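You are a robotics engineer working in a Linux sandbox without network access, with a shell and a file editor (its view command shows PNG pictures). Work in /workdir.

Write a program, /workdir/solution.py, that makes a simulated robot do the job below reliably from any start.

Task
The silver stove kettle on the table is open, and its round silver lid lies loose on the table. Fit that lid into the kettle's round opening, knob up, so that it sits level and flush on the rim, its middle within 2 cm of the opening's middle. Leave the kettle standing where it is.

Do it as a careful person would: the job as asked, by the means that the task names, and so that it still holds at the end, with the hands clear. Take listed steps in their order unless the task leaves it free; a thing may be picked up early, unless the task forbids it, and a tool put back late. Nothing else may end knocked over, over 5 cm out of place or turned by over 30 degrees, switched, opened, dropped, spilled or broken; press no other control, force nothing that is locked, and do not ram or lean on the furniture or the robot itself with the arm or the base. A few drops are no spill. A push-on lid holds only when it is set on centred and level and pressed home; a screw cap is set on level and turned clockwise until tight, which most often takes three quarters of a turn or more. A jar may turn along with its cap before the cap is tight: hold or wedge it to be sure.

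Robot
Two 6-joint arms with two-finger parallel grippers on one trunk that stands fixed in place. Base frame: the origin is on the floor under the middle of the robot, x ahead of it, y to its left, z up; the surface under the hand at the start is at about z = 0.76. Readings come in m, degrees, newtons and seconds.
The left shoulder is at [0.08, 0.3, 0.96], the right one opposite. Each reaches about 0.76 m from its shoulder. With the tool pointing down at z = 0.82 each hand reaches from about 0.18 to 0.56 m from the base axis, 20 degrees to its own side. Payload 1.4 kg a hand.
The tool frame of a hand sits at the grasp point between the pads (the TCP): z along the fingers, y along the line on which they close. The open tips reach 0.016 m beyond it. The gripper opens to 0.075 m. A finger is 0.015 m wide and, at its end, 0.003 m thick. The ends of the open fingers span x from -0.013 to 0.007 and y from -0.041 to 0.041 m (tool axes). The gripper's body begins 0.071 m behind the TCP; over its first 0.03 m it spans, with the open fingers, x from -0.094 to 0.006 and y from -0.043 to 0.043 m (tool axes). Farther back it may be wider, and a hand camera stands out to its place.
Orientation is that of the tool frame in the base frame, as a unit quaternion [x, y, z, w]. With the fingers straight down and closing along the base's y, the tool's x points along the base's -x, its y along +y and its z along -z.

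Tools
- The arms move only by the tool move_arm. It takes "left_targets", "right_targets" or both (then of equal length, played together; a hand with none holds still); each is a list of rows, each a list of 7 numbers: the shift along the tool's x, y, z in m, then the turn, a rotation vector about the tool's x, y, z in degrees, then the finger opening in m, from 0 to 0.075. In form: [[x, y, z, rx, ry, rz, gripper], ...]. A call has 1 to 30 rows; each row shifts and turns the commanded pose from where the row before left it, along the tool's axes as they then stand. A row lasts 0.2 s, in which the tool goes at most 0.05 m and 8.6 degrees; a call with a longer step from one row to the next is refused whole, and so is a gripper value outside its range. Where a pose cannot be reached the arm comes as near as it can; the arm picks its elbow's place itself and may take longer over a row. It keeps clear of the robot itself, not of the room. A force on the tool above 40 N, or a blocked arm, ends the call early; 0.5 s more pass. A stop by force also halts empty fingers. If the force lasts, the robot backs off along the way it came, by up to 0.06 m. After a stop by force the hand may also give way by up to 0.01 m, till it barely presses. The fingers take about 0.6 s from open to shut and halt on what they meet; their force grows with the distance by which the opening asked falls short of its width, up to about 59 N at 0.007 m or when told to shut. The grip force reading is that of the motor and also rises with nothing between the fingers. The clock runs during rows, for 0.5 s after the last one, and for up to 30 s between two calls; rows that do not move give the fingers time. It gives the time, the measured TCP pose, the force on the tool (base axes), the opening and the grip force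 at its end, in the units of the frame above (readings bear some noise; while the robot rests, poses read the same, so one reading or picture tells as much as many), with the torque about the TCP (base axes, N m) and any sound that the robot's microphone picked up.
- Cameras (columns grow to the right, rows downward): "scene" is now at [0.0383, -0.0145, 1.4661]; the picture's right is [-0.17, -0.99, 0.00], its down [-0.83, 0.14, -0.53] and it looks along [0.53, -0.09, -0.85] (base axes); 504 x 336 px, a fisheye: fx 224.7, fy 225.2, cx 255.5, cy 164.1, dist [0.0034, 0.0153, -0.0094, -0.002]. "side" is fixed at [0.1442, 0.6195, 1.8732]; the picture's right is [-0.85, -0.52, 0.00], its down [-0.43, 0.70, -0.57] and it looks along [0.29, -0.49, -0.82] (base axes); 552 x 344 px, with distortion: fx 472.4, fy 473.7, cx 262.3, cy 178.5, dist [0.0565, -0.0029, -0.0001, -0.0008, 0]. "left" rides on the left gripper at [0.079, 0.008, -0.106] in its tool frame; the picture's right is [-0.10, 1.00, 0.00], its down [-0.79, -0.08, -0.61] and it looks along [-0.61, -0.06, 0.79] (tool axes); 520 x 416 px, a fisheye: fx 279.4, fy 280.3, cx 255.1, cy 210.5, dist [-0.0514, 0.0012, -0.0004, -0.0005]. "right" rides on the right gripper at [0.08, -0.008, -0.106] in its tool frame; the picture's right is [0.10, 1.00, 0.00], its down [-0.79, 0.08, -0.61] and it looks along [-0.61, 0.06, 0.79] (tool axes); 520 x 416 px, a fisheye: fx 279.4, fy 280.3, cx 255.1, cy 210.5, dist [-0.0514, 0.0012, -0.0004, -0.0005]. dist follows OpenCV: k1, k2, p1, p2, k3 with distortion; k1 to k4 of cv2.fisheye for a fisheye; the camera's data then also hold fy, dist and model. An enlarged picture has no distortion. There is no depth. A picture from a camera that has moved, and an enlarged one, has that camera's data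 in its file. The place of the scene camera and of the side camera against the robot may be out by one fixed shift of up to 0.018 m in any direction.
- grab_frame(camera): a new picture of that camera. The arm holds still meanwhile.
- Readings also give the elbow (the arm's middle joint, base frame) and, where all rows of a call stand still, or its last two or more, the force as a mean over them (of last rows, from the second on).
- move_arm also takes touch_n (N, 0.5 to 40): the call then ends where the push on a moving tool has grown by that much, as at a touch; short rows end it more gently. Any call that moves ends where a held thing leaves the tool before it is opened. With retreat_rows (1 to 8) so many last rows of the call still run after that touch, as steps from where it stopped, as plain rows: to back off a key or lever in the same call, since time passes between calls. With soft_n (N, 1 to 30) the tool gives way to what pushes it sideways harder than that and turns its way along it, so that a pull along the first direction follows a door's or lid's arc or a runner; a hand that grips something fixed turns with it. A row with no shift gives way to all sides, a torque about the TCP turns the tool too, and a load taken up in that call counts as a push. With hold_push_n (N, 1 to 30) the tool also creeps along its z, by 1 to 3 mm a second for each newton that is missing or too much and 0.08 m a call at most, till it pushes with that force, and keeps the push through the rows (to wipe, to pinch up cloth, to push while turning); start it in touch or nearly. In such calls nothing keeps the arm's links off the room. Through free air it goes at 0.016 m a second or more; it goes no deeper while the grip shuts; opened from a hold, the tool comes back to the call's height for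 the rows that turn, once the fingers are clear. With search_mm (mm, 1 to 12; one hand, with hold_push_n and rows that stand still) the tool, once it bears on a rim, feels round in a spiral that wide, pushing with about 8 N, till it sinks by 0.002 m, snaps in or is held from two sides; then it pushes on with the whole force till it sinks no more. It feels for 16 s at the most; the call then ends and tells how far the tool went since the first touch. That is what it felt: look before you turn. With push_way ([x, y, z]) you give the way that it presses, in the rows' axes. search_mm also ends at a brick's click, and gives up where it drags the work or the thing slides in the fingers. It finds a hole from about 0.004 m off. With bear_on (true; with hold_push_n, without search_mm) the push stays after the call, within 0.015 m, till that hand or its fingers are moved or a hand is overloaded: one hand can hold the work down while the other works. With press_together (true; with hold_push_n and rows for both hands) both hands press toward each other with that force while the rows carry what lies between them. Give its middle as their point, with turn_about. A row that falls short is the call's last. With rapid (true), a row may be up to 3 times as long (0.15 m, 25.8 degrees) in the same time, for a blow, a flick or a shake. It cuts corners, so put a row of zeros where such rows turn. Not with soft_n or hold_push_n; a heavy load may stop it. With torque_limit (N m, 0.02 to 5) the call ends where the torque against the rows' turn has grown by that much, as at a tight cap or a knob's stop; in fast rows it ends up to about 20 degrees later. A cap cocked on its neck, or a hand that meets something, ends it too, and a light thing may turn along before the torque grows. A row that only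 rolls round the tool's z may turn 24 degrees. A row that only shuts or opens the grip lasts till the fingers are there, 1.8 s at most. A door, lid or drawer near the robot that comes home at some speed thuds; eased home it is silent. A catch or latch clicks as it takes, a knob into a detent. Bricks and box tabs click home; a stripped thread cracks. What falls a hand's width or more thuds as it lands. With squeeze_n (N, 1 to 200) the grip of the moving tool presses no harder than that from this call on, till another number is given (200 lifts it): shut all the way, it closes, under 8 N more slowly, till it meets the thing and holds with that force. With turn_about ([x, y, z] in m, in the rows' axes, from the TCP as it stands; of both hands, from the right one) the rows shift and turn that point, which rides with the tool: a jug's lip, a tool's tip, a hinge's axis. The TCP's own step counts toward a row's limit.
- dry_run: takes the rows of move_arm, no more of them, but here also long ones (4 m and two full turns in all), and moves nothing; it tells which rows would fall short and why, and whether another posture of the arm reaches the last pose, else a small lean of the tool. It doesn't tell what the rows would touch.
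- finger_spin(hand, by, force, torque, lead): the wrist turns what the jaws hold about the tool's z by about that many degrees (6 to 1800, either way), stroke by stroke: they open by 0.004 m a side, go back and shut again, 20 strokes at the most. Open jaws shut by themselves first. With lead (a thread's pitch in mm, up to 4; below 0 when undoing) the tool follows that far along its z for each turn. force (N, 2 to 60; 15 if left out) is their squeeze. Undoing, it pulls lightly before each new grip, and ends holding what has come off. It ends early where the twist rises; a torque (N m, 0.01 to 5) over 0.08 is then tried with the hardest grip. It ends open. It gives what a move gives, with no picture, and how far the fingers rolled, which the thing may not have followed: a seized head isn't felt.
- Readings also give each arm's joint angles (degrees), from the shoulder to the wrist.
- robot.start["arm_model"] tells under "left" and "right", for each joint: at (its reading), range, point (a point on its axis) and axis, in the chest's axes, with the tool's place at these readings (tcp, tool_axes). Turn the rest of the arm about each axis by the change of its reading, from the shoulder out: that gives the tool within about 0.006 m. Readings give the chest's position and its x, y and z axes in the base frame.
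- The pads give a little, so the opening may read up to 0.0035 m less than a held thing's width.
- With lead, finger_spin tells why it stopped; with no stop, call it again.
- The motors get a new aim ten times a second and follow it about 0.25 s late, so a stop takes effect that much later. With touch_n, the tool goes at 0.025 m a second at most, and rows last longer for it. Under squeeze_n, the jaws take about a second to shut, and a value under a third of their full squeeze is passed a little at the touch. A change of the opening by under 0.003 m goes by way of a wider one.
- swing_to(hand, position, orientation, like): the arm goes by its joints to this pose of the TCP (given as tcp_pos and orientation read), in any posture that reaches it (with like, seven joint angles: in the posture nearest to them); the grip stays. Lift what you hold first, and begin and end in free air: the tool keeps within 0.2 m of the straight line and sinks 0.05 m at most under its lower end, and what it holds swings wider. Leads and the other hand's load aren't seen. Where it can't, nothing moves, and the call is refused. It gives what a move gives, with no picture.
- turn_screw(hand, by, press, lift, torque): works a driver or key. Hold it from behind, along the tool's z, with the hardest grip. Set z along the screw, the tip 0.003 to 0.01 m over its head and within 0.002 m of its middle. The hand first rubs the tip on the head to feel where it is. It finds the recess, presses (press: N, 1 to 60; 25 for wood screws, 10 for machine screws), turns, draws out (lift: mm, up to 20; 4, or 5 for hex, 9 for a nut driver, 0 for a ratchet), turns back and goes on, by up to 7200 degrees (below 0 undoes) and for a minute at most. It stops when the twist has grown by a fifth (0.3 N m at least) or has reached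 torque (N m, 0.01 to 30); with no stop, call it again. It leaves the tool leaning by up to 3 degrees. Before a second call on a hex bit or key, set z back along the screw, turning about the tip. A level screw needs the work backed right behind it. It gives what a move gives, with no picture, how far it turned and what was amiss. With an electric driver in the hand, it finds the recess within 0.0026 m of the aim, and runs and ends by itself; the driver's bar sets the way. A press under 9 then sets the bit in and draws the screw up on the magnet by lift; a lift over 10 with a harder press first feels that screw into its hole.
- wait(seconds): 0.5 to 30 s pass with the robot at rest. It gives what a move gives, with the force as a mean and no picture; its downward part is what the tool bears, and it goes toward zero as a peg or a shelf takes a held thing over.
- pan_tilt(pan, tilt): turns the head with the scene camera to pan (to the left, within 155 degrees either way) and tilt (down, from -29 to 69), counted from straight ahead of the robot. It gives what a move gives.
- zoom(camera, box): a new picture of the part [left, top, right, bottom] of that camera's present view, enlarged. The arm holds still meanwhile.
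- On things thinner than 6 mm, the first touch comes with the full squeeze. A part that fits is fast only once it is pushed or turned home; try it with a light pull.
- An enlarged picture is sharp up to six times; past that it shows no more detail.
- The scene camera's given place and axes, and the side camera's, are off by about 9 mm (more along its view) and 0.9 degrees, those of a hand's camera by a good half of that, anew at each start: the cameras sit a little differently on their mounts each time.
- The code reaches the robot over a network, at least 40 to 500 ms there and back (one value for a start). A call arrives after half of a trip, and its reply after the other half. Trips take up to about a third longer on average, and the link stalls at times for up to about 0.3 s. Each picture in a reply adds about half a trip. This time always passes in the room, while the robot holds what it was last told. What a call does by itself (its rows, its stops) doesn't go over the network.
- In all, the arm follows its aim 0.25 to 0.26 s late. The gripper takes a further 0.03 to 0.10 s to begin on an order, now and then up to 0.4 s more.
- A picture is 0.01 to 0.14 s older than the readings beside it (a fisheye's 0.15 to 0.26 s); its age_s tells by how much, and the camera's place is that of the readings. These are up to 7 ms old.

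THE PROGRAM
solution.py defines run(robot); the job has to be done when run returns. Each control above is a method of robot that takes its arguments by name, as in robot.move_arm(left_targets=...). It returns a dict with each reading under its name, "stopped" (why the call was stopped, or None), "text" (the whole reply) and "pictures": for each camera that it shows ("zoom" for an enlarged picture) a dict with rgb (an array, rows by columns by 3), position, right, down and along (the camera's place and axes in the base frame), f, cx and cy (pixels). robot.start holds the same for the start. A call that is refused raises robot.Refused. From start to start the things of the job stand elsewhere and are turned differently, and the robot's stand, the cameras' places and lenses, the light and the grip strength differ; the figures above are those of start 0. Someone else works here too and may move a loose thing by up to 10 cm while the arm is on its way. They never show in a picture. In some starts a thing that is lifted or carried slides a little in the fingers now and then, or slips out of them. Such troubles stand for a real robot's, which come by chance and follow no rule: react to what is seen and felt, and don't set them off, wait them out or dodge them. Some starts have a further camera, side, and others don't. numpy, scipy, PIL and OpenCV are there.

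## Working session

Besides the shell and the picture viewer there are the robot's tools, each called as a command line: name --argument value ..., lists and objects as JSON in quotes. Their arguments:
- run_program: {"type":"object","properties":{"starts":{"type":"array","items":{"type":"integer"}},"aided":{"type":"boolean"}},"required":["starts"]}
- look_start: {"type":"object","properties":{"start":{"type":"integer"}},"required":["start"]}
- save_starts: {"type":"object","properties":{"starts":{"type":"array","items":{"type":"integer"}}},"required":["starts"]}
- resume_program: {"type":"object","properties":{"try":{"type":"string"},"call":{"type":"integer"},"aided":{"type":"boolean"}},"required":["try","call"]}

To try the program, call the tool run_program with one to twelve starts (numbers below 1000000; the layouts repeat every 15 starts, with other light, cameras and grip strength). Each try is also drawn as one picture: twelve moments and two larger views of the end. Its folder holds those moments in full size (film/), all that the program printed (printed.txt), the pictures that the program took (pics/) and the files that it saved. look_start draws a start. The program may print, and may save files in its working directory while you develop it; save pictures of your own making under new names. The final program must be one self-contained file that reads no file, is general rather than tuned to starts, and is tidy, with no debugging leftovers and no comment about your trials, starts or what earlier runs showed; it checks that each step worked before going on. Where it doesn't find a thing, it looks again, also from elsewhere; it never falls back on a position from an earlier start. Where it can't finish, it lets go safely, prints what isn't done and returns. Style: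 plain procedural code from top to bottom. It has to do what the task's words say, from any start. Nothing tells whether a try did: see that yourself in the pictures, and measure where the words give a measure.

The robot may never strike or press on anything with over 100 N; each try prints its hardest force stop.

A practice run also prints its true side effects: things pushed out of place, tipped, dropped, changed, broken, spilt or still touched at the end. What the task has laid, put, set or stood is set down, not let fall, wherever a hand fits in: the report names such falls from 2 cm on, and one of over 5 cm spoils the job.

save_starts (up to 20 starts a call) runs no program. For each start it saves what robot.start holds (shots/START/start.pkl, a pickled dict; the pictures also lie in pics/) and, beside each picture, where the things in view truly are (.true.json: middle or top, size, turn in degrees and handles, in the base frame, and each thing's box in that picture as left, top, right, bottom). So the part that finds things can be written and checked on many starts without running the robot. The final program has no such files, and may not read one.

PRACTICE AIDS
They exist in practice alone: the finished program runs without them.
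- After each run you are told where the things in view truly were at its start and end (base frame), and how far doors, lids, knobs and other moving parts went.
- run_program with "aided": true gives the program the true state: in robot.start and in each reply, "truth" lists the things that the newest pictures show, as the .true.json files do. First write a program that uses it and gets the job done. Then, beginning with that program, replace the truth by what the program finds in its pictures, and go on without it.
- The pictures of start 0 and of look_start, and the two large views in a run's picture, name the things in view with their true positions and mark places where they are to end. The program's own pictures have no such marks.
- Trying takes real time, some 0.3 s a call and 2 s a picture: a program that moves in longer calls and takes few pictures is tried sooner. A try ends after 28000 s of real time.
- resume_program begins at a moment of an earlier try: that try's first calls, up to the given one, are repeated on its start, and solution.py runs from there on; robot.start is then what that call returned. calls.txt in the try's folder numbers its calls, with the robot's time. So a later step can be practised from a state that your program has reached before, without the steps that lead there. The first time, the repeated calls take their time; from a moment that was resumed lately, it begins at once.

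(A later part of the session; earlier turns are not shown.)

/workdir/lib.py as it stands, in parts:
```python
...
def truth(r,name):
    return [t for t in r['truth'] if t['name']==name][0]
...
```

run_program --starts '[0,1,3,4,5,6,7,8,9,10,11,12]' --aided true

```text
start 0: the program ran to its end; ended at 27 s after 26 calls; force stops 0; side effects: none; picture: runs/015_start0/film.png
truly, at the start (base frame, m): stove kettle lid middle [0.558, -0.102, 0.778], turned -11.0 degrees; stove kettle middle [0.62, 0.188, 0.872], turned -9.0 degrees; teapot lid middle [0.74, -0.091, 0.78], turned 90.0 degrees
truly, at the end (base frame, m): stove kettle lid middle [0.558, -0.102, 0.778], turned -11.0 degrees; stove kettle middle [0.62, 0.188, 0.872], turned -9.0 degrees
1.83 times; it has an f, cx and cy of its own
  t 9.0 [0.3266, 0.42, 1.128] [-0.8, -3.4, -2.7] 0.0749 0.0 [-47.8, -3.1, 0.0, 83.1, 87.5, 32.8, -74.1] None ['left hand out of reach, approached as far as the arm can: row 10 (row 10: joint 4 at its end (1 is at the shoulder); short by 0.008 m and 3.0 degrees)']

start 1: the program ran to its end; ended at 29 s after 26 calls; force stops 0; side effects: none; picture: runs/015_start1/film.png
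truly, at the start (base frame, m): stove kettle lid middle [0.399, -0.033, 0.778], turned 42.0 degrees; stove kettle middle [0.53, 0.203, 0.872], turned -32.0 degrees; teapot lid middle [0.64, -0.077, 0.78], turned 90.0 degrees
truly, at the end (base frame, m): stove kettle lid middle [0.399, -0.033, 0.778], turned 42.0 degrees; stove kettle middle [0.53, 0.203, 0.872], turned -32.0 degrees
1.83 times; it has an f, cx and cy of its own
  t 9.9 [0.3258, 0.4205, 1.1252] [-1.4, -5.6, -4.7] 0.0749 0.1 [-48.1, -3.4, 0.0, 84.1, 87.1, 32.5, -74.8] None ['left hand out of reach, approached as far as the arm can: row 10 (row 10: joint 4 at its end (1 is at the shoulder); short by 0.008 m and 3.0 degrees)']

start 3: the program ran to its end; ended at 29 s after 26 calls; force stops 0; side effects: none; picture: runs/015_start3/film.png
truly, at the start (base frame, m): stove kettle lid middle [0.426, -0.263, 0.778], turned 33.0 degrees; stove kettle middle [0.516, -0.02, 0.872], turned 99.0 degrees; teapot lid middle [0.669, -0.24, 0.78], turned 90.0 degrees
truly, at the end (base frame, m): stove kettle lid middle [0.426, -0.263, 0.778], turned 33.0 degrees; stove kettle middle [0.516, -0.02, 0.872], turned 99.0 degrees; teapot lid middle [0.669, -0.24, 0.78], turned 90.0 degrees
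1.83 times; it has an f, cx and cy of its own
  t 9.7 [0.3262, 0.4209, 1.127] [-1.0, -6.3, -5.5] 0.0749 0.1 [-48.1, -3.3, 0.0, 83.6, 87.1, 32.5, -74.1] None ['left hand out of reach, approached as far as the arm can: row 10 (row 10: joint 4 at its end (1 is at the shoulder); short by 0.008 m and 3.0 degrees)']

start 4: the program ran to its end; ended at 30 s after 26 calls; force stops 0; side effects: none; picture: runs/015_start4/film.png
truly, at the start (base frame, m): stove kettle lid middle [0.42, -0.054, 0.778], turned 175.0 degrees; stove kettle middle [0.511, 0.164, 0.872], turned 167.0 degrees; teapot lid middle [0.594, -0.19, 0.78], turned 90.0 degrees
truly, at the end (base frame, m): stove kettle lid middle [0.42, -0.054, 0.778], turned 175.0 degrees; stove kettle middle [0.511, 0.164, 0.872], turned 167.0 degrees; teapot lid middle [0.594, -0.19, 0.78], turned 90.0 degrees
1.83 times; it has an f, cx and cy of its own
  t 10.4 [0.3241, 0.4221, 1.1251] [-0.9, -2.9, -3.0] 0.075 0.1 [-48.5, -3.5, 0.0, 84.1, 87.1, 32.7, -74.1] None ['left hand out of reach, approached as far as the arm can: row 10 (row 10: joint 4 at its end (1 is at the shoulder); short by 0.009 m and 4.0 degrees)']

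start 5: the program ran to its end; ended at 28 s after 26 calls; force stops 0; side effects: none; picture: runs/015_start5/film.png
truly, at the start (base frame, m): stove kettle lid middle [0.464, -0.192, 0.778], turned -101.0 degrees; stove kettle middle [0.483, 0.089, 0.872], turned -110.0 degrees; teapot lid middle [0.721, -0.19, 0.78], turned 90.0 degrees
truly, at the end (base frame, m): stove kettle lid middle [0.464, -0.192, 0.778], turned -101.0 degrees; stove kettle middle [0.483, 0.089, 0.872], turned -110.0 degrees
1.83 times; it has an f, cx and cy of its own
  t 9.1 [0.3246, 0.4211, 1.126] [-0.5, -3.2, -2.2] 0.075 0.1 [-48.3, -3.5, 0.0, 83.8, 87.2, 32.8, -73.8] None ['left hand out of reach, approached as far as the arm can: row 10 (row 10: joint 4 at its end (1 is at the shoulder); short by 0.01 m and 4.0 degrees)']

start 6: the program ran to its end; ended at 28 s after 26 calls; force stops 0; side effects: none; picture: runs/015_start6/film.png
truly, at the start (base frame, m): stove kettle lid middle [0.589, -0.074, 0.778], turned 168.0 degrees; stove kettle middle [0.503, 0.262, 0.872], turned 108.0 degrees; teapot lid middle [0.74, -0.031, 0.78], turned 90.0 degrees
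truly, at the end (base frame, m): stove kettle lid middle [0.589, -0.074, 0.778], turned 168.0 degrees; stove kettle middle [0.503, 0.262, 0.872], turned 108.0 degrees
1.83 times; it has an f, cx and cy of its own
  t 9.3 [0.3258, 0.4197, 1.1259] [-0.7, -1.6, -1.2] 0.0751 0.1 [-47.9, -3.6, 0.0, 84.0, 87.0, 32.8, -74.2] None ['left hand out of reach, approached as far as the arm can: row 10 (row 10: joint 4 at its end (1 is at the shoulder); short by 0.008 m and 3.0 degrees)']

start 7: the program ran to its end; ended at 34 s after 26 calls; force stops 0; side effects: none; picture: runs/015_start7/film.png
truly, at the start (base frame, m): stove kettle lid middle [0.462, 0.064, 0.778], turned -87.0 degrees; stove kettle middle [0.46, 0.28, 0.872], turned 81.0 degrees
truly, at the end (base frame, m): stove kettle lid middle [0.462, 0.064, 0.778], turned -87.0 degrees; stove kettle middle [0.46, 0.28, 0.872], turned 81.0 degrees
1.83 times; it has an f, cx and cy of its own
  t 12.2 [0.3261, 0.4217, 1.126] [-0.8, -4.6, -3.4] 0.075 0.0 [-48.1, -2.9, 0.0, 83.3, 87.5, 32.8, -74.6] None ['left hand out of reach, approached as far as the arm can: row 10 (row 10: joint 4 at its end (1 is at the shoulder); short by 0.008 m and 4.0 degrees)']

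start 8: the program ran to its end; ended at 34 s after 26 calls; force stops 0; side effects: none; picture: runs/015_start8/film.png
truly, at the start (base frame, m): stove kettle lid middle [0.415, 0.027, 0.778], turned -87.0 degrees; stove kettle middle [0.559, 0.211, 0.872], turned -173.0 degrees; teapot lid middle [0.69, -0.021, 0.78], turned 90.0 degrees
truly, at the end (base frame, m): stove kettle lid middle [0.415, 0.027, 0.778], turned -87.0 degrees; stove kettle middle [0.559, 0.211, 0.872], turned -173.0 degrees
1.83 times; it has an f, cx and cy of its own
  t 12.3 [0.3264, 0.422, 1.1263] [-1.4, -5.2, -5.2] 0.0749 0.1 [-48.2, -3.2, 0.0, 83.7, 87.0, 32.6, -74.2] None ['left hand out of reach, approached as far as the arm can: row 10 (row 10: joint 4 at its end (1 is at the shoulder); short by 0.008 m and 3.0 degrees)']

start 9: the program ran to its end; ended at 34 s after 26 calls; force stops 0; side effects: none; picture: runs/015_start9/film.png
truly, at the start (base frame, m): stove kettle lid middle [0.503, -0.072, 0.778], turned 41.0 degrees; stove kettle middle [0.527, 0.219, 0.872], turned 65.0 degrees; teapot lid middle [0.74, -0.107, 0.78], turned 90.0 degrees
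truly, at the end (base frame, m): stove kettle lid middle [0.503, -0.072, 0.778], turned 41.0 degrees; stove kettle middle [0.527, 0.219, 0.872], turned 65.0 degrees
1.83 times; it has an f, cx and cy of its own
  t 12.1 [0.3258, 0.4199, 1.126] [-0.8, -4.1, -4.6] 0.075 0.0 [-48.0, -3.2, 0.0, 83.6, 87.5, 32.7, -74.3] None ['left hand out of reach, approached as far as the arm can: row 10 (row 10: joint 4 at its end (1 is at the shoulder); short by 0.008 m and 3.0 degrees)']

start 10: the program ran to its end; ended at 26 s after 26 calls; force stops 0; side effects: none; picture: runs/015_start10/film.png
truly, at the start (base frame, m): stove kettle lid middle [0.442, -0.105, 0.778], turned 11.0 degrees; stove kettle middle [0.454, 0.176, 0.872], turned 86.0 degrees; teapot lid middle [0.697, -0.14, 0.78], turned 90.0 degrees
truly, at the end (base frame, m): stove kettle lid middle [0.442, -0.105, 0.778], turned 11.0 degrees; stove kettle middle [0.454, 0.176, 0.872], turned 86.0 degrees
1.83 times; it has an f, cx and cy of its own
  t 8.3 [0.3247, 0.4225, 1.1261] [0.2, -3.1, -2.7] 0.0749 0.1 [-48.5, -3.4, 0.0, 83.8, 87.1, 32.7, -74.3] None ['left hand out of reach, approached as far as the arm can: row 10 (row 10: joint 4 at its end (1 is at the shoulder); short by 0.009 m and 4.0 degrees)']

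start 11: the program ran to its end; ended at 32 s after 26 calls; force stops 0; side effects: none; picture: runs/015_start11/film.png
truly, at the start (base frame, m): stove kettle lid middle [0.506, 0.077, 0.778], turned 86.0 degrees; stove kettle middle [0.588, 0.283, 0.872], turned -175.0 degrees; teapot lid middle [0.64, 0.004, 0.78], turned 90.0 degrees
truly, at the end (base frame, m): stove kettle lid middle [0.506, 0.077, 0.778], turned 86.0 degrees; stove kettle middle [0.588, 0.283, 0.872], turned -175.0 degrees
1.83 times; it has an f, cx and cy of its own
  t 11.2 [0.3254, 0.4214, 1.1268] [-0.9, -3.8, -3.6] 0.0751 0.0 [-48.3, -3.1, 0.0, 83.4, 87.6, 32.6, -74.2] None ['left hand out of reach, approached as far as the arm can: row 10 (row 10: joint 4 at its end (1 is at the shoulder); short by 0.009 m and 4.0 degrees)']

start 12: the program ran to its end; ended at 29 s after 26 calls; force stops 0; side effects: none; picture: runs/015_start12/film.png
truly, at the start (base frame, m): stove kettle lid middle [0.365, -0.18, 0.778], turned 114.0 degrees; stove kettle middle [0.581, 0.111, 0.872], turned 161.0 degrees; teapot lid middle [0.568, -0.19, 0.78], turned 90.0 degrees
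truly, at the end (base frame, m): stove kettle lid middle [0.365, -0.18, 0.778], turned 114.0 degrees; stove kettle middle [0.581, 0.111, 0.872], turned 161.0 degrees; teapot lid middle [0.568, -0.19, 0.78], turned 90.0 degrees
1.83 times; it has an f, cx and cy of its own
  t 9.6 [0.3245, 0.4216, 1.1268] [1.0, -0.7, -0.7] 0.075 0.1 [-48.4, -3.6, 0.0, 83.8, 87.2, 32.7, -73.8] None ['left hand out of reach, approached as far as the arm can: row 10 (row 10: joint 4 at its end (1 is at the shoulder); short by 0.009 m and 4.0 degrees)']
```

```bash
cd /workdir; ls; cat lib.py; cat kin.py; cat geo.py; cat t3.py; ls runs/015_start0 runs/015_start0/pics
```

```text
geo.py
kin.py
lib.py
pics
reach.py
runs
sheet.py
shots
solution.py
start0
t2.py
t3.py
t_seat.py
v
import numpy as np, cv2, json, pickle
from scipy.spatial.transform import Rotation as Rot
def project(c,P):
    d=np.atleast_2d(P)-c['position']
    x,y,z=d@c['right'],d@c['down'],d@c['along']
    k=c.get('dist'); m=c.get('model')
    if m=='fisheye':
        r=np.hypot(x,y)+1e-12; t=np.arctan2(r,z); td=t*(1+k[0]*t**2+k[1]*t**4+k[2]*t**6+k[3]*t**8)
        a,b=x/r*td,y/r*td
    else:
        a,b=x/z,y/z
        if k is not None:
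            r2=a*a+b*b; s=1+k[0]*r2+k[1]*r2**2+k[4]*r2**3
            a,b=a*s+2*k[2]*a*b+k[3]*(r2+2*a*a), b*s+k[2]*(r2+2*b*b)+2*k[3]*a*b
    return np.stack([c['cx']+c['f']*a,c['cy']+c.get('fy',c['f'])*b],-1)
def loadpic(p):
    p=p[:-4] if p.endswith('.png') else p
    c=json.load(open(p+'.json'))
    for k in ['position','right','down','along','dist']:
        if k in c: c[k]=np.array(c[k],float)
    c['rgb']=cv2.imread(p+'.png')[:,:,::-1].copy()
    return c
J=[0,1,3,4,5,6]
def arm(start,hand):
    m=start['arm_model'][hand]
    ch=np.array(start['chest position'])
    A=np.array(m['axis'])[J]; A/=np.linalg.norm(A,axis=1)[:,None]
    return dict(at=np.radians(np.array(m['at'])[J]),lim=np.radians(np.array(m['range'])[J]),P=np.array(m['point'])[J]+ch,A=A,tcp=np.array(m['tcp'])+ch,R=Rot.from_matrix(np.array(m['tool_axes']).T).as_matrix())
def rod(a,t):
    K=np.array([[0,-a[2],a[1]],[a[2],0,-a[0]],[-a[1],a[0],0]])
    return np.eye(3)+np.sin(t)*K+(1-np.cos(t))*K@K
def fk(m,q):
    R=np.eye(3);t=np.zeros(3);ax=[];pt=[]
    for i in range(6):
        ax.append(R@m['A'][i]);pt.append(R@m['P'][i]+t)
        Ri=rod(m['A'][i],q[i]-m['at'][i])
        t=t+R@(m['P'][i]-Ri@m['P'][i]);R=R@Ri
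    return R@m['tcp']+t,R@m['R'],np.array(ax),np.array(pt)
def ik(m,p,R,q0=None,margin=0.0,it=60):
    q=(m['at'] if q0 is None else q0).copy()
    lo,hi=m['lim'][:,0]+margin,m['lim'][:,1]-margin
    for _ in range(it):
        pp,RR,ax,pt=fk(m,q)
        e=np.r_[p-pp,0.2*Rot.from_matrix(R@RR.T).as_rotvec()]
        if np.linalg.norm(e)<1e-4: break
        Jm=np.vstack([np.cross(ax,pp-pt).T,0.2*ax.T])
        dq=np.linalg.solve(Jm.T@Jm+1e-4*np.eye(6),Jm.T@e)
        dq*=min(1,0.4/np.abs(dq).max())
        q=np.clip(q+dq,lo,hi)
    return q,np.linalg.norm(e)
def toolR(head,pitch,up=False):
    h,t=np.radians(head),np.radians(pitch)
    z=np.array([np.cos(h)*np.cos(t),np.sin(h)*np.cos(t),-np.sin(t)])
    y=np.array([-np.sin(h),np.cos(h),0.])*(-1 if up else 1)
    return np.c_[np.cross(y,z),y,z]
def pose(r,hand):
    return np.array(r[hand+'_tcp_pos']),Rot.from_quat(r[hand+'_orientation']).as_matrix()
def rows(p0,R0,p1,R1,g,step=0.03,turn=7):
    rv=Rot.from_matrix(R0.T@R1).as_rotvec()
    n=int(max(1,np.ceil(np.linalg.norm(p1-p0)/step),np.ceil(np.degrees(np.linalg.norm(rv))/turn)))
    out=[]
    for i in range(n):
        Ri=R0@Rot.from_rotvec(rv*i/n).as_matrix()
        out.append([*(Ri.T@(p1-p0)/n),*np.degrees(rv/n),g])
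    return [[float(a) for a in r] for r in out]
def goto(robot,r,hand,p,R,g,step=0.03,**kw):
    rw=rows(*pose(r,hand),np.array(p,float),R,g,step)
    for i in range(0,len(rw),30):
        r=robot.move_arm(**{hand+'_targets':rw[i:i+30]},**kw)
        if r['stopped']: print('STOP',r['stopped']); break
    return r
def swing(robot,hand,p,R):
    return robot.swing_to(hand=hand,position=[float(a) for a in p],orientation=Rot.from_matrix(R).as_quat().tolist())
def zoomat(robot,cam,P,rad,c=None):
    if c is None: c=robot.grab_frame(camera=cam)['pictures'][cam]
    cx,cy=project(c,np.array(P))[0]
    s=c['f']*rad/np.linalg.norm(c['position']-P)
    h,w=c['rgb'].shape[:2]
    return robot.zoom(camera=cam, box=[max(0,cx-s),max(0,cy-s),min(w,cx+s),min(h,cy+s)])
def truth(r,name):
    return [t for t in r['truth'] if t['name']==name][0]
def show(r,hand):
    print('  t',r['time'],r[hand+'_tcp_pos'],r[hand+'_force'],r[hand+'_width'],r[hand+'_grip_force'],r[hand+'_joint angles'],r['stopped'],[l for l in r['text'].split('\n') if ':' not in l or 'reach' in l or 'sound' in l])
def ik_any(m,p,R,margin=0.05):
    best=None
    for q6 in (-1.4,0,1.4):
      for q5 in (0.9,2.2):
        q0=m['at'].copy(); q0[5]=q6; q0[4]=q5
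        q,e=ik(m,p,R,q0,margin,it=40)
        if best is None or e<best[1]: best=(q,e)
        if e<1e-3: return best
    return best
import numpy as np
from scipy.spatial.transform import Rotation
UP = np.array([0.0, 0.0, 1.0])
def unit(v):
    return v / (np.linalg.norm(v, axis=-1, keepdims=True) + 1e-12)
def turn(v):
    return Rotation.from_rotvec(v).as_matrix()
def turn_vector(R):
    return Rotation.from_matrix(R).as_rotvec()
def tool_axes(heading, pitch, roll=0.0):
    h, p = np.radians([heading, pitch])
    z = np.array([np.cos(h) * np.cos(p), np.sin(h) * np.cos(p), -np.sin(p)])
    y = np.array([-np.sin(h), np.cos(h), 0.0])
    return np.c_[np.cross(y, z), y, z] @ turn(np.radians(roll) * UP)
def arm_geometry(start, hand):
    m = start["arm_model"][hand]
    keep = [0, 1, 3, 4, 5, 6]
    pt = np.array(m["point"])[keep] + start["chest position"]
    at, span = np.radians(np.array(m["at"])[keep]), np.radians(np.array(m["range"])[keep])
    axis = np.array(m["axis"])[keep]
    wrist = pt[5] + axis[5] * ((pt[4] - pt[5]) @ axis[5])
    tcp = np.array(m["tcp"]) + start["chest position"]
    R = np.array(m["tool_axes"]).T
    arm = dict(base=pt[0], offset=np.hypot(*(pt[1] - pt[0])[:2]), height=pt[1, 2],
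               upper=np.linalg.norm(pt[2] - pt[1]), fore=np.linalg.norm(pt[3] - pt[2]),
               drop=np.linalg.norm(wrist - pt[3]), wrist=R.T @ (wrist - tcp))
    here = joints_for(arm, tcp[None], R[None])[0][0]
    sign = np.sign([axis[0, 2], 1, 1, 1, axis[4, 0], axis[5, 2]])
    ends = here[:, None] + sign[:, None] * (span - at[:, None])
    arm.update(low=ends.min(1), high=ends.max(1))
    return arm
def joints_for(arm, p, R):
    """Joint angles, elbow and wrist places, and spare reach for rows of tool poses."""
    w = p + R @ arm["wrist"]
    yaw = np.arctan2(w[:, 1] - arm["base"][1], w[:, 0] - arm["base"][0])
    out = np.stack([np.cos(yaw), np.sin(yaw), 0 * yaw], -1)
    M = turn(-yaw[:, None] * UP) @ R @ np.diag([-1.0, 1.0, -1.0])
    pitch = np.arctan2(M[:, 0, 2], M[:, 2, 2])
    side = np.arcsin(np.clip(-M[:, 1, 2], -1, 1))
    roll = np.arctan2(M[:, 1, 0], M[:, 1, 1])
    j4 = w + arm["drop"] * (np.sin(pitch)[:, None] * out + np.cos(pitch)[:, None] * UP)
    shoulder = np.r_[arm["base"][:2], arm["height"]] + arm["offset"] * out
    r, z = ((j4 - shoulder) * out).sum(1), j4[:, 2] - arm["height"]
    a, b, d = arm["upper"], arm["fore"], np.hypot(r, z)
    lean = np.arctan2(r, z) - np.arccos(np.clip((a * a + d * d - b * b) / (2 * a * d), -1, 1))
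    bend = np.arccos(np.clip((d * d - a * a - b * b) / (2 * a * b), -1, 1))
    elbow = shoulder + a * (np.sin(lean)[:, None] * out + np.cos(lean)[:, None] * UP)
    q = np.stack([yaw, lean, bend, pitch - lean - bend, side, roll], -1)
    return q, elbow, j4, a + b - d
def pose_for(arm, q):
    yaw, lean, bend, tip, side, roll = q
    out = np.array([np.cos(yaw), np.sin(yaw), 0.0])
    pitch = lean + bend + tip
    w = np.r_[arm["base"][:2], arm["height"]] + arm["offset"] * out
    for length, a in ((arm["upper"], lean), (arm["fore"], lean + bend), (-arm["drop"], pitch)):
        w = w + length * (np.sin(a) * out + np.cos(a) * UP)
    R = Rotation.from_euler("ZYX", [yaw, pitch, side]).as_matrix() @ turn(roll * UP) @ np.diag([-1.0, 1.0, -1.0])
    return w - R @ arm["wrist"], R
from lib import *
def box(x,y,z,s=0.006):
    g=[np.linspace(a,b,max(2,int(np.ceil((b-a)/s))+1)) for a,b in (x,y,z)]
    P=np.stack(np.meshgrid(*g,indexing='ij'),-1)
    m=np.ones(P.shape[:3],bool); m[1:-1,1:-1,1:-1]=False
    return P[m]
def gripper(w=0.023):
    pts=[]
    for z in np.arange(0.016,-0.066,-0.004):
        xl=np.interp(-z,[-0.016,0.04,0.05,0.057],[-0.006,-0.055,-0.072,-0.097])
        th=np.interp(-z,[-0.016,0.005,0.03,0.055],[0.003,0.008,0.017,0.028])
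        for x in np.linspace(xl,0.007,int((0.007-xl)/0.005)+2):
            for s in (-1,1):
                pts+= [[x,s*w/2,z],[x,s*(w/2+th),z]]
    P=[np.array(pts),box((-0.094,0.006),(-0.045,0.045),(-0.092,-0.068),0.01),box((-0.075,-0.013),(-0.03,0.03),(-0.22,-0.092),0.015),
       box((0,0.08),(-0.006,0.006),(-0.133,-0.123),0.01),box((0.073,0.105),(-0.02,0.02),(-0.13,-0.10),0.01)]
    return np.vstack(P)
def kettle_dist(P):
    # kettle frame: x toward the back, spout at -x, z from the table
    x,y,z=P.T
    ax=np.linspace(-0.056,0.056,15); hz=0.212-0.022*(ax/0.056)**2
    d1=np.sqrt(np.min((x[:,None]-ax)**2+(z[:,None]-hz)**2,1)+y**2)-0.012
    sz=np.linspace(0.11,0.18,10); sx=np.interp(sz,[0.11,0.14,0.155,0.18],[0.063,0.069,0.069,0.061])
    d2=np.sqrt(np.min((np.abs(x)[:,None]-sx)**2+(z[:,None]-sz)**2,1)+np.maximum(np.abs(y)-0.006,0)**2)-0.001
    t=np.linspace(0,1,6); px=-0.08-0.043*t; pz=0.085+0.045*t
    d3=np.sqrt(np.min((x[:,None]-px)**2+(z[:,None]-pz)**2,1)+y**2)-0.014
    r=np.hypot(x,y)
    pr=np.array([0,0.02,0.04,0.047,0.055,0.064,0.072,0.08,0.088,0.095,0.0995,0.0995,0.0995]);pz=np.array([.121,.121,.121,.121,.116,.110,.096,.082,.066,.05,.036,.018,0])
    d4=np.sqrt(np.min((r[:,None]-pr)**2+(z[:,None]-pz)**2,1))
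    d4=np.where(z<np.interp(r,pr[:11],pz[:11],right=-1),-d4,d4)
    return np.minimum(d1,d2),np.minimum(d3,d4)
if __name__=='__main__':
    G=gripper()
    for up in [1,0]:
      for roll in [0,15,-15] if up else [0]:
        print('up',up,'roll',roll)
        for th in ([35,40,45,50,55,60] if up else [0,10,15,20,25,30,35]):
            o=[]
            for d in [0,15,30,45,60,75]:
                R=toolR(90-d,th,up)@rod([0,0,1],np.radians(roll))
                Q=(G-[0,0,0.004])@R.T
                a=kettle_dist(Q+[0,0,0.148+0.012])[0].min(); b=kettle_dist(Q+[0,0,0.148])[1].min()
                o.append('%3.0f/%3.0f'%(a*1000,b*1000))
            print(th,'  '.join(o),' table %.0f'%(1000*(Q[:,2].min()+0.032)))
def run(robot):
    r=robot.start; log=[]; rng=np.random.default_rng(0)
    T={t['name']:t for t in r['truth']}
    rw={}
    for h in ['left','right']:
        p,R=pose(r,h); rw[h]=[[*map(float,R.T@(np.array([0.27,p[1],0.97])-p)/6),0,0,0,0.075]]*6
    r=robot.move_arm(left_targets=rw['left'],right_targets=rw['right']); show(r,'left')
    C={}
    for h,s in [('left',1),('right',-1)]:
        C[h]=[np.array([0.30,0.44*s,1.0]),toolR(25*s,45)]
        r=swing(robot,h,*C[h]); show(r,h)
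    r=robot.pan_tilt(pan=2,tilt=55)
    c=robot.grab_frame(camera='scene')['pictures']['scene']
    uv=project(c,np.array([[x,y,z] for x in (0.28,0.55,0.8) for y in (-0.42,0,0.45) for z in (0.76,)]+[[0.68,y,0.99] for y in (-0.1,0.36)]))
    z=robot.zoom(camera='scene',box=[*map(float,uv.min(0)),*map(float,uv.max(0))]); print(z['text'])
    T={t['name']:t for t in z['truth']}
    zoomat(robot,'scene',np.array(T['stove kettle']['centre']),0.17,c)
    zoomat(robot,'scene',np.array(T['stove kettle lid']['centre']),0.11,c)
    for h in ['left','right']:
        robot.zoom(camera=h,box=[135,140,385,340])
    pickle.dump(T,open('truth.pkl','wb'))
    for i in range(16):
        rw={}
        for h,s in [('left',1),('right',-1)]:
            if i%4==0: p,R=np.array([rng.uniform(0.38,0.55),rng.uniform(0.22,0.4)*s,rng.uniform(1.12,1.15)]),toolR(rng.uniform(-45,45),rng.uniform(5,35))
            else: p,R=C[h][0]+rng.uniform(-0.015,0.015,3)+[0,0,0.003],C[h][1]
            if i==0: p=np.array([0.33,0.42*s,1.15])
            rw[h]=rows(*C[h],p,R,0.075,0.02); C[h]=[p,R]
        n=max(len(v) for v in rw.values())
        r=robot.move_arm(**{h+'_targets':rw[h]+[[0,0,0,0,0,0,0.075]]*(n-len(rw[h])) for h in rw})
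        log.append(({h:tuple(C[h]) for h in C},{k:v for k,v in r.items() if k!='pictures'}))
        if 'reach' in r['text'] or r['stopped']: show(r,'left')
    pickle.dump((robot.start['arm_model'],log),open('log.pkl','wb'))
runs/015_start0:
calls.txt
film
film.png
log.pkl
pics
printed.txt
solution.py
truth.pkl

runs/015_start0/pics:
000_left.json
000_left.png
000_right.json
000_right.png
000_scene.json
000_scene.png
000_side.json
000_side.png
006_scene.json
006_scene.png
007_zoom.json
007_zoom.png
008_zoom.json
008_zoom.png
009_zoom.json
009_zoom.png
010_zoom.json
010_zoom.png
011_zoom.json
011_zoom.png
```

```bash
cd /workdir; cat sheet.py; python3 sheet.py v/a.png 3 600 runs/015_start0/pics/0{06_scene,07_zoom,08_zoom,09_zoom,10_zoom,11_zoom}.png; python3 -c "
import pickle,cv2
print(pickle.load(open('runs/015_start0/truth.pkl','rb')))
import glob
for f in sorted(glob.glob('runs/015_start0/pics/*zoom.png')): print(f,cv2.imread(f).shape, open(f[:-4]+'.json').read())
"
```

```text
import sys,glob,cv2,numpy as np
out=sys.argv[1]; cols=int(sys.argv[2]); W=int(sys.argv[3]); fs=sys.argv[4:]
ims=[]
for f in fs:
    im=cv2.imread(f); s=W/max(im.shape[:2]); im=cv2.resize(im,None,fx=s,fy=s,interpolation=cv2.INTER_AREA if s<1 else cv2.INTER_CUBIC)
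    im=(255*(im/255.)**0.75).astype(np.uint8)
    cv2.putText(im,f.replace('runs/','').replace('pics/','')[-34:-4],(3,12),0,0.42,(0,255,0)); ims.append(im)
H=max(i.shape[0] for i in ims)
ims=[cv2.copyMakeBorder(i,0,H-i.shape[0],0,W-i.shape[1],0) for i in ims]
while len(ims)%cols: ims.append(ims[0]*0)
cv2.imwrite(out,np.vstack([np.hstack(ims[i:i+cols]) for i in range(0,len(ims),cols)]))
{'stove kettle lid': {'name': 'stove kettle lid', 'centre': [0.558, -0.102, 0.778], 'size': [0.098, 0.098, 0.037], 'yaw': -11.0, 'tilt': 0, 'foot_top_z': [0.76, 0.797], 'handles': [[0.558, -0.102, 0.793]]}, 'stove kettle': {'name': 'stove kettle', 'centre': [0.62, 0.188, 0.872], 'size': [0.232, 0.199, 0.224], 'yaw': -9.0, 'tilt': 0, 'foot_top_z': [0.76, 0.984], 'handles': [[0.636, 0.185, 0.971]]}}
runs/015_start0/pics/007_zoom.png (504, 504, 3) {"position": [0.0435, 0.003, 1.4702], "right": [0.0334, -0.9994, 0.0], "down": [-0.8199, -0.0274, -0.5718], "along": [0.5715, 0.0191, -0.8204], "f": 411.4, "cx": 252.2, "cy": 257.5, "age_s": 0.232}
runs/015_start0/pics/008_zoom.png (504, 504, 3) {"position": [0.0435, 0.003, 1.4702], "right": [0.0334, -0.9994, 0.0], "down": [-0.8199, -0.0274, -0.5718], "along": [0.5715, 0.0191, -0.8204], "f": 1139.8, "cx": 499.9, "cy": 456.2, "age_s": 0.249}
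runs/015_start0/pics/009_zoom.png (504, 504, 3) {"position": [0.0435, 0.003, 1.4702], "right": [0.0334, -0.9994, 0.0], "down": [-0.8199, -0.0274, -0.5718], "along": [0.5715, 0.0191, -0.8204], "f": 1880.2, "cx": -21.3, "cy": 304.4, "age_s": 0.255}
runs/015_start0/pics/010_zoom.png (520, 520, 3) {"position": [0.1784, 0.3921, 1.0209], "right": [-0.3611, 0.9302, 0.0666], "down": [0.1419, -0.0158, 0.9898], "along": [0.9217, 0.3668, -0.1262], "f": 483.7, "cx": 247.6, "cy": 193.0, "age_s": 0.179}
runs/015_start0/pics/011_zoom.png (520, 520, 3) {"position": [0.1785, -0.3905, 1.0203], "right": [0.3597, 0.9304, -0.0707], "down": [0.1437, 0.0196, 0.9894], "along": [0.922, -0.3661, -0.1267], "f": 483.7, "cx": 247.6, "cy": 193.0, "age_s": 0.176}
```

View /workdir/v/a.png

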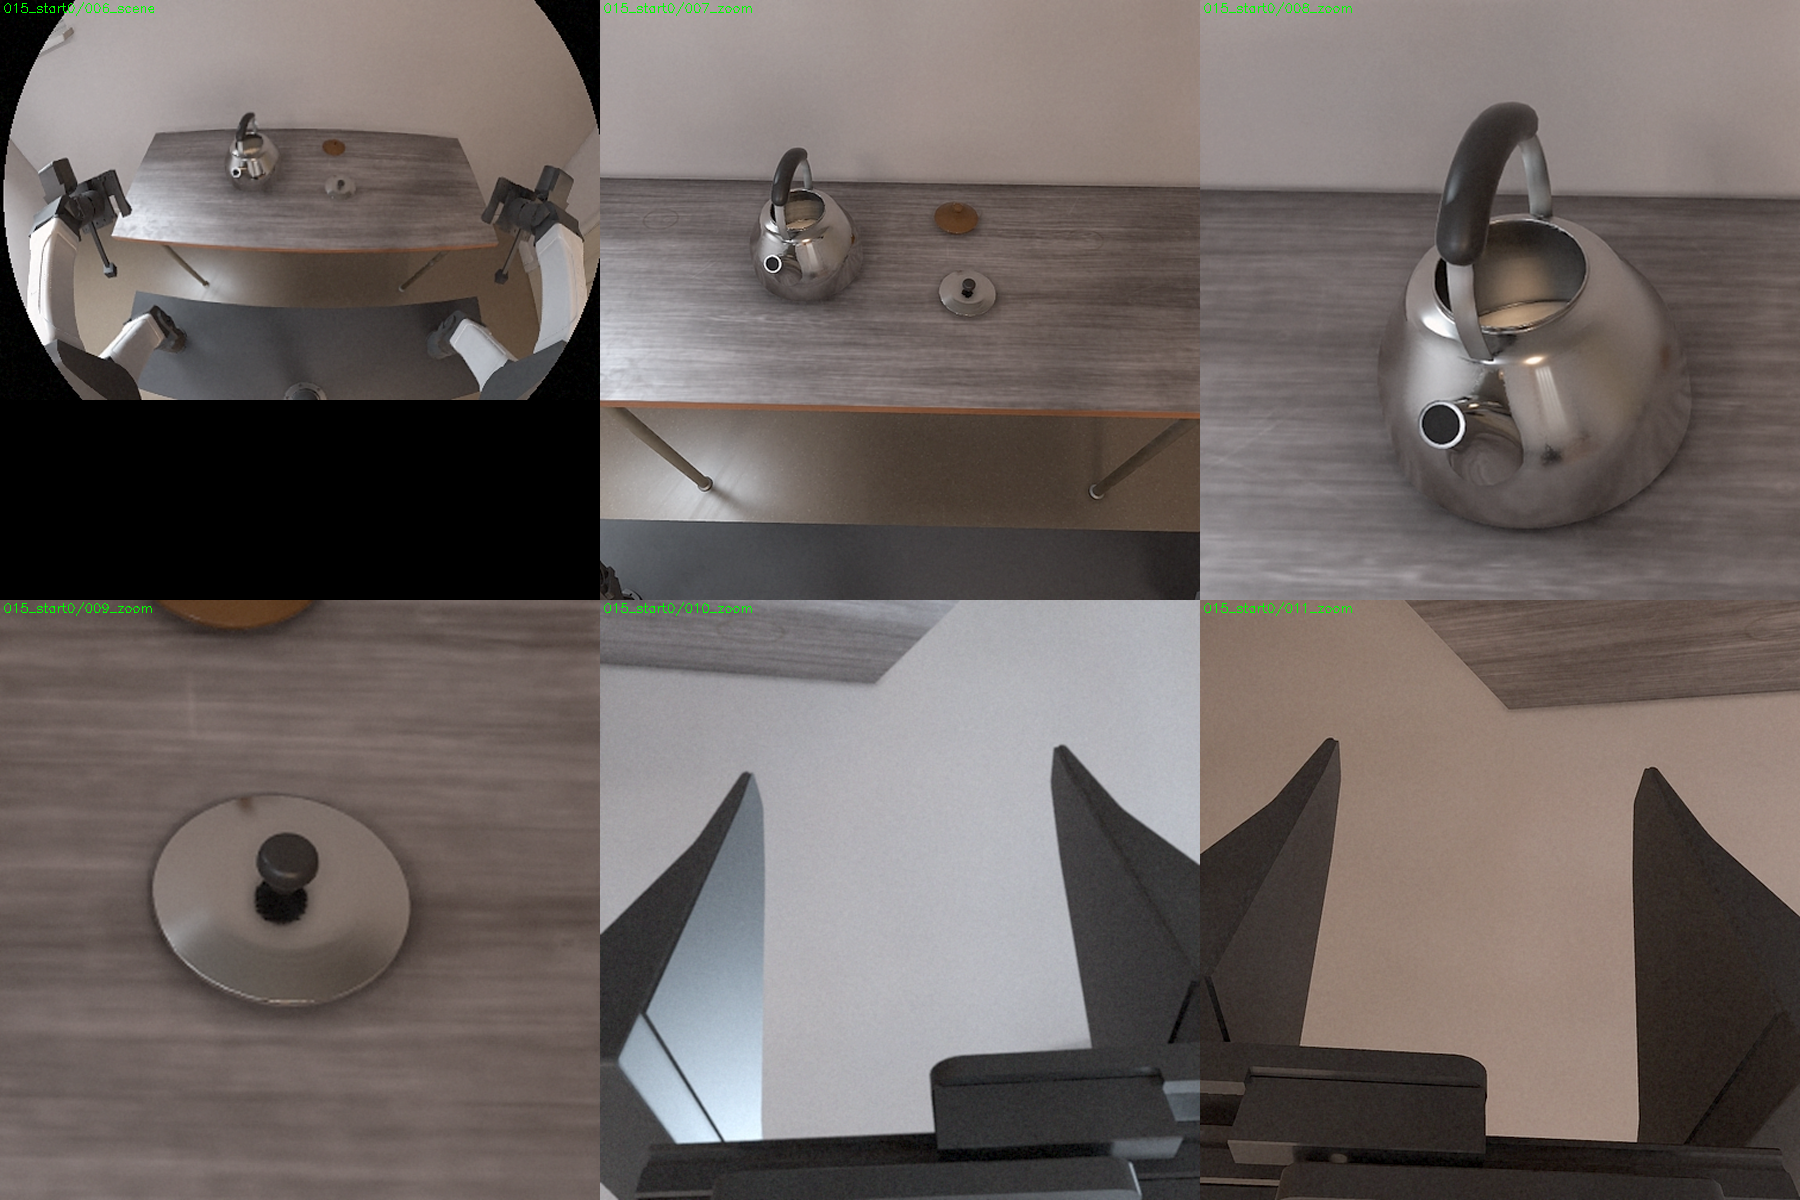

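```bash
cd /workdir; python3 sheet.py v/a.png 4 480 runs/015_start*/pics/007_zoom.png; python3 sheet.py v/b.png 4 480 runs/015_start*/pics/008_zoom.png;  python3 sheet.py v/c.png 6 300 runs/015_start*/pics/009_zoom.png runs/015_start*/pics/010_zoom.png
```

```text
(no output)
```

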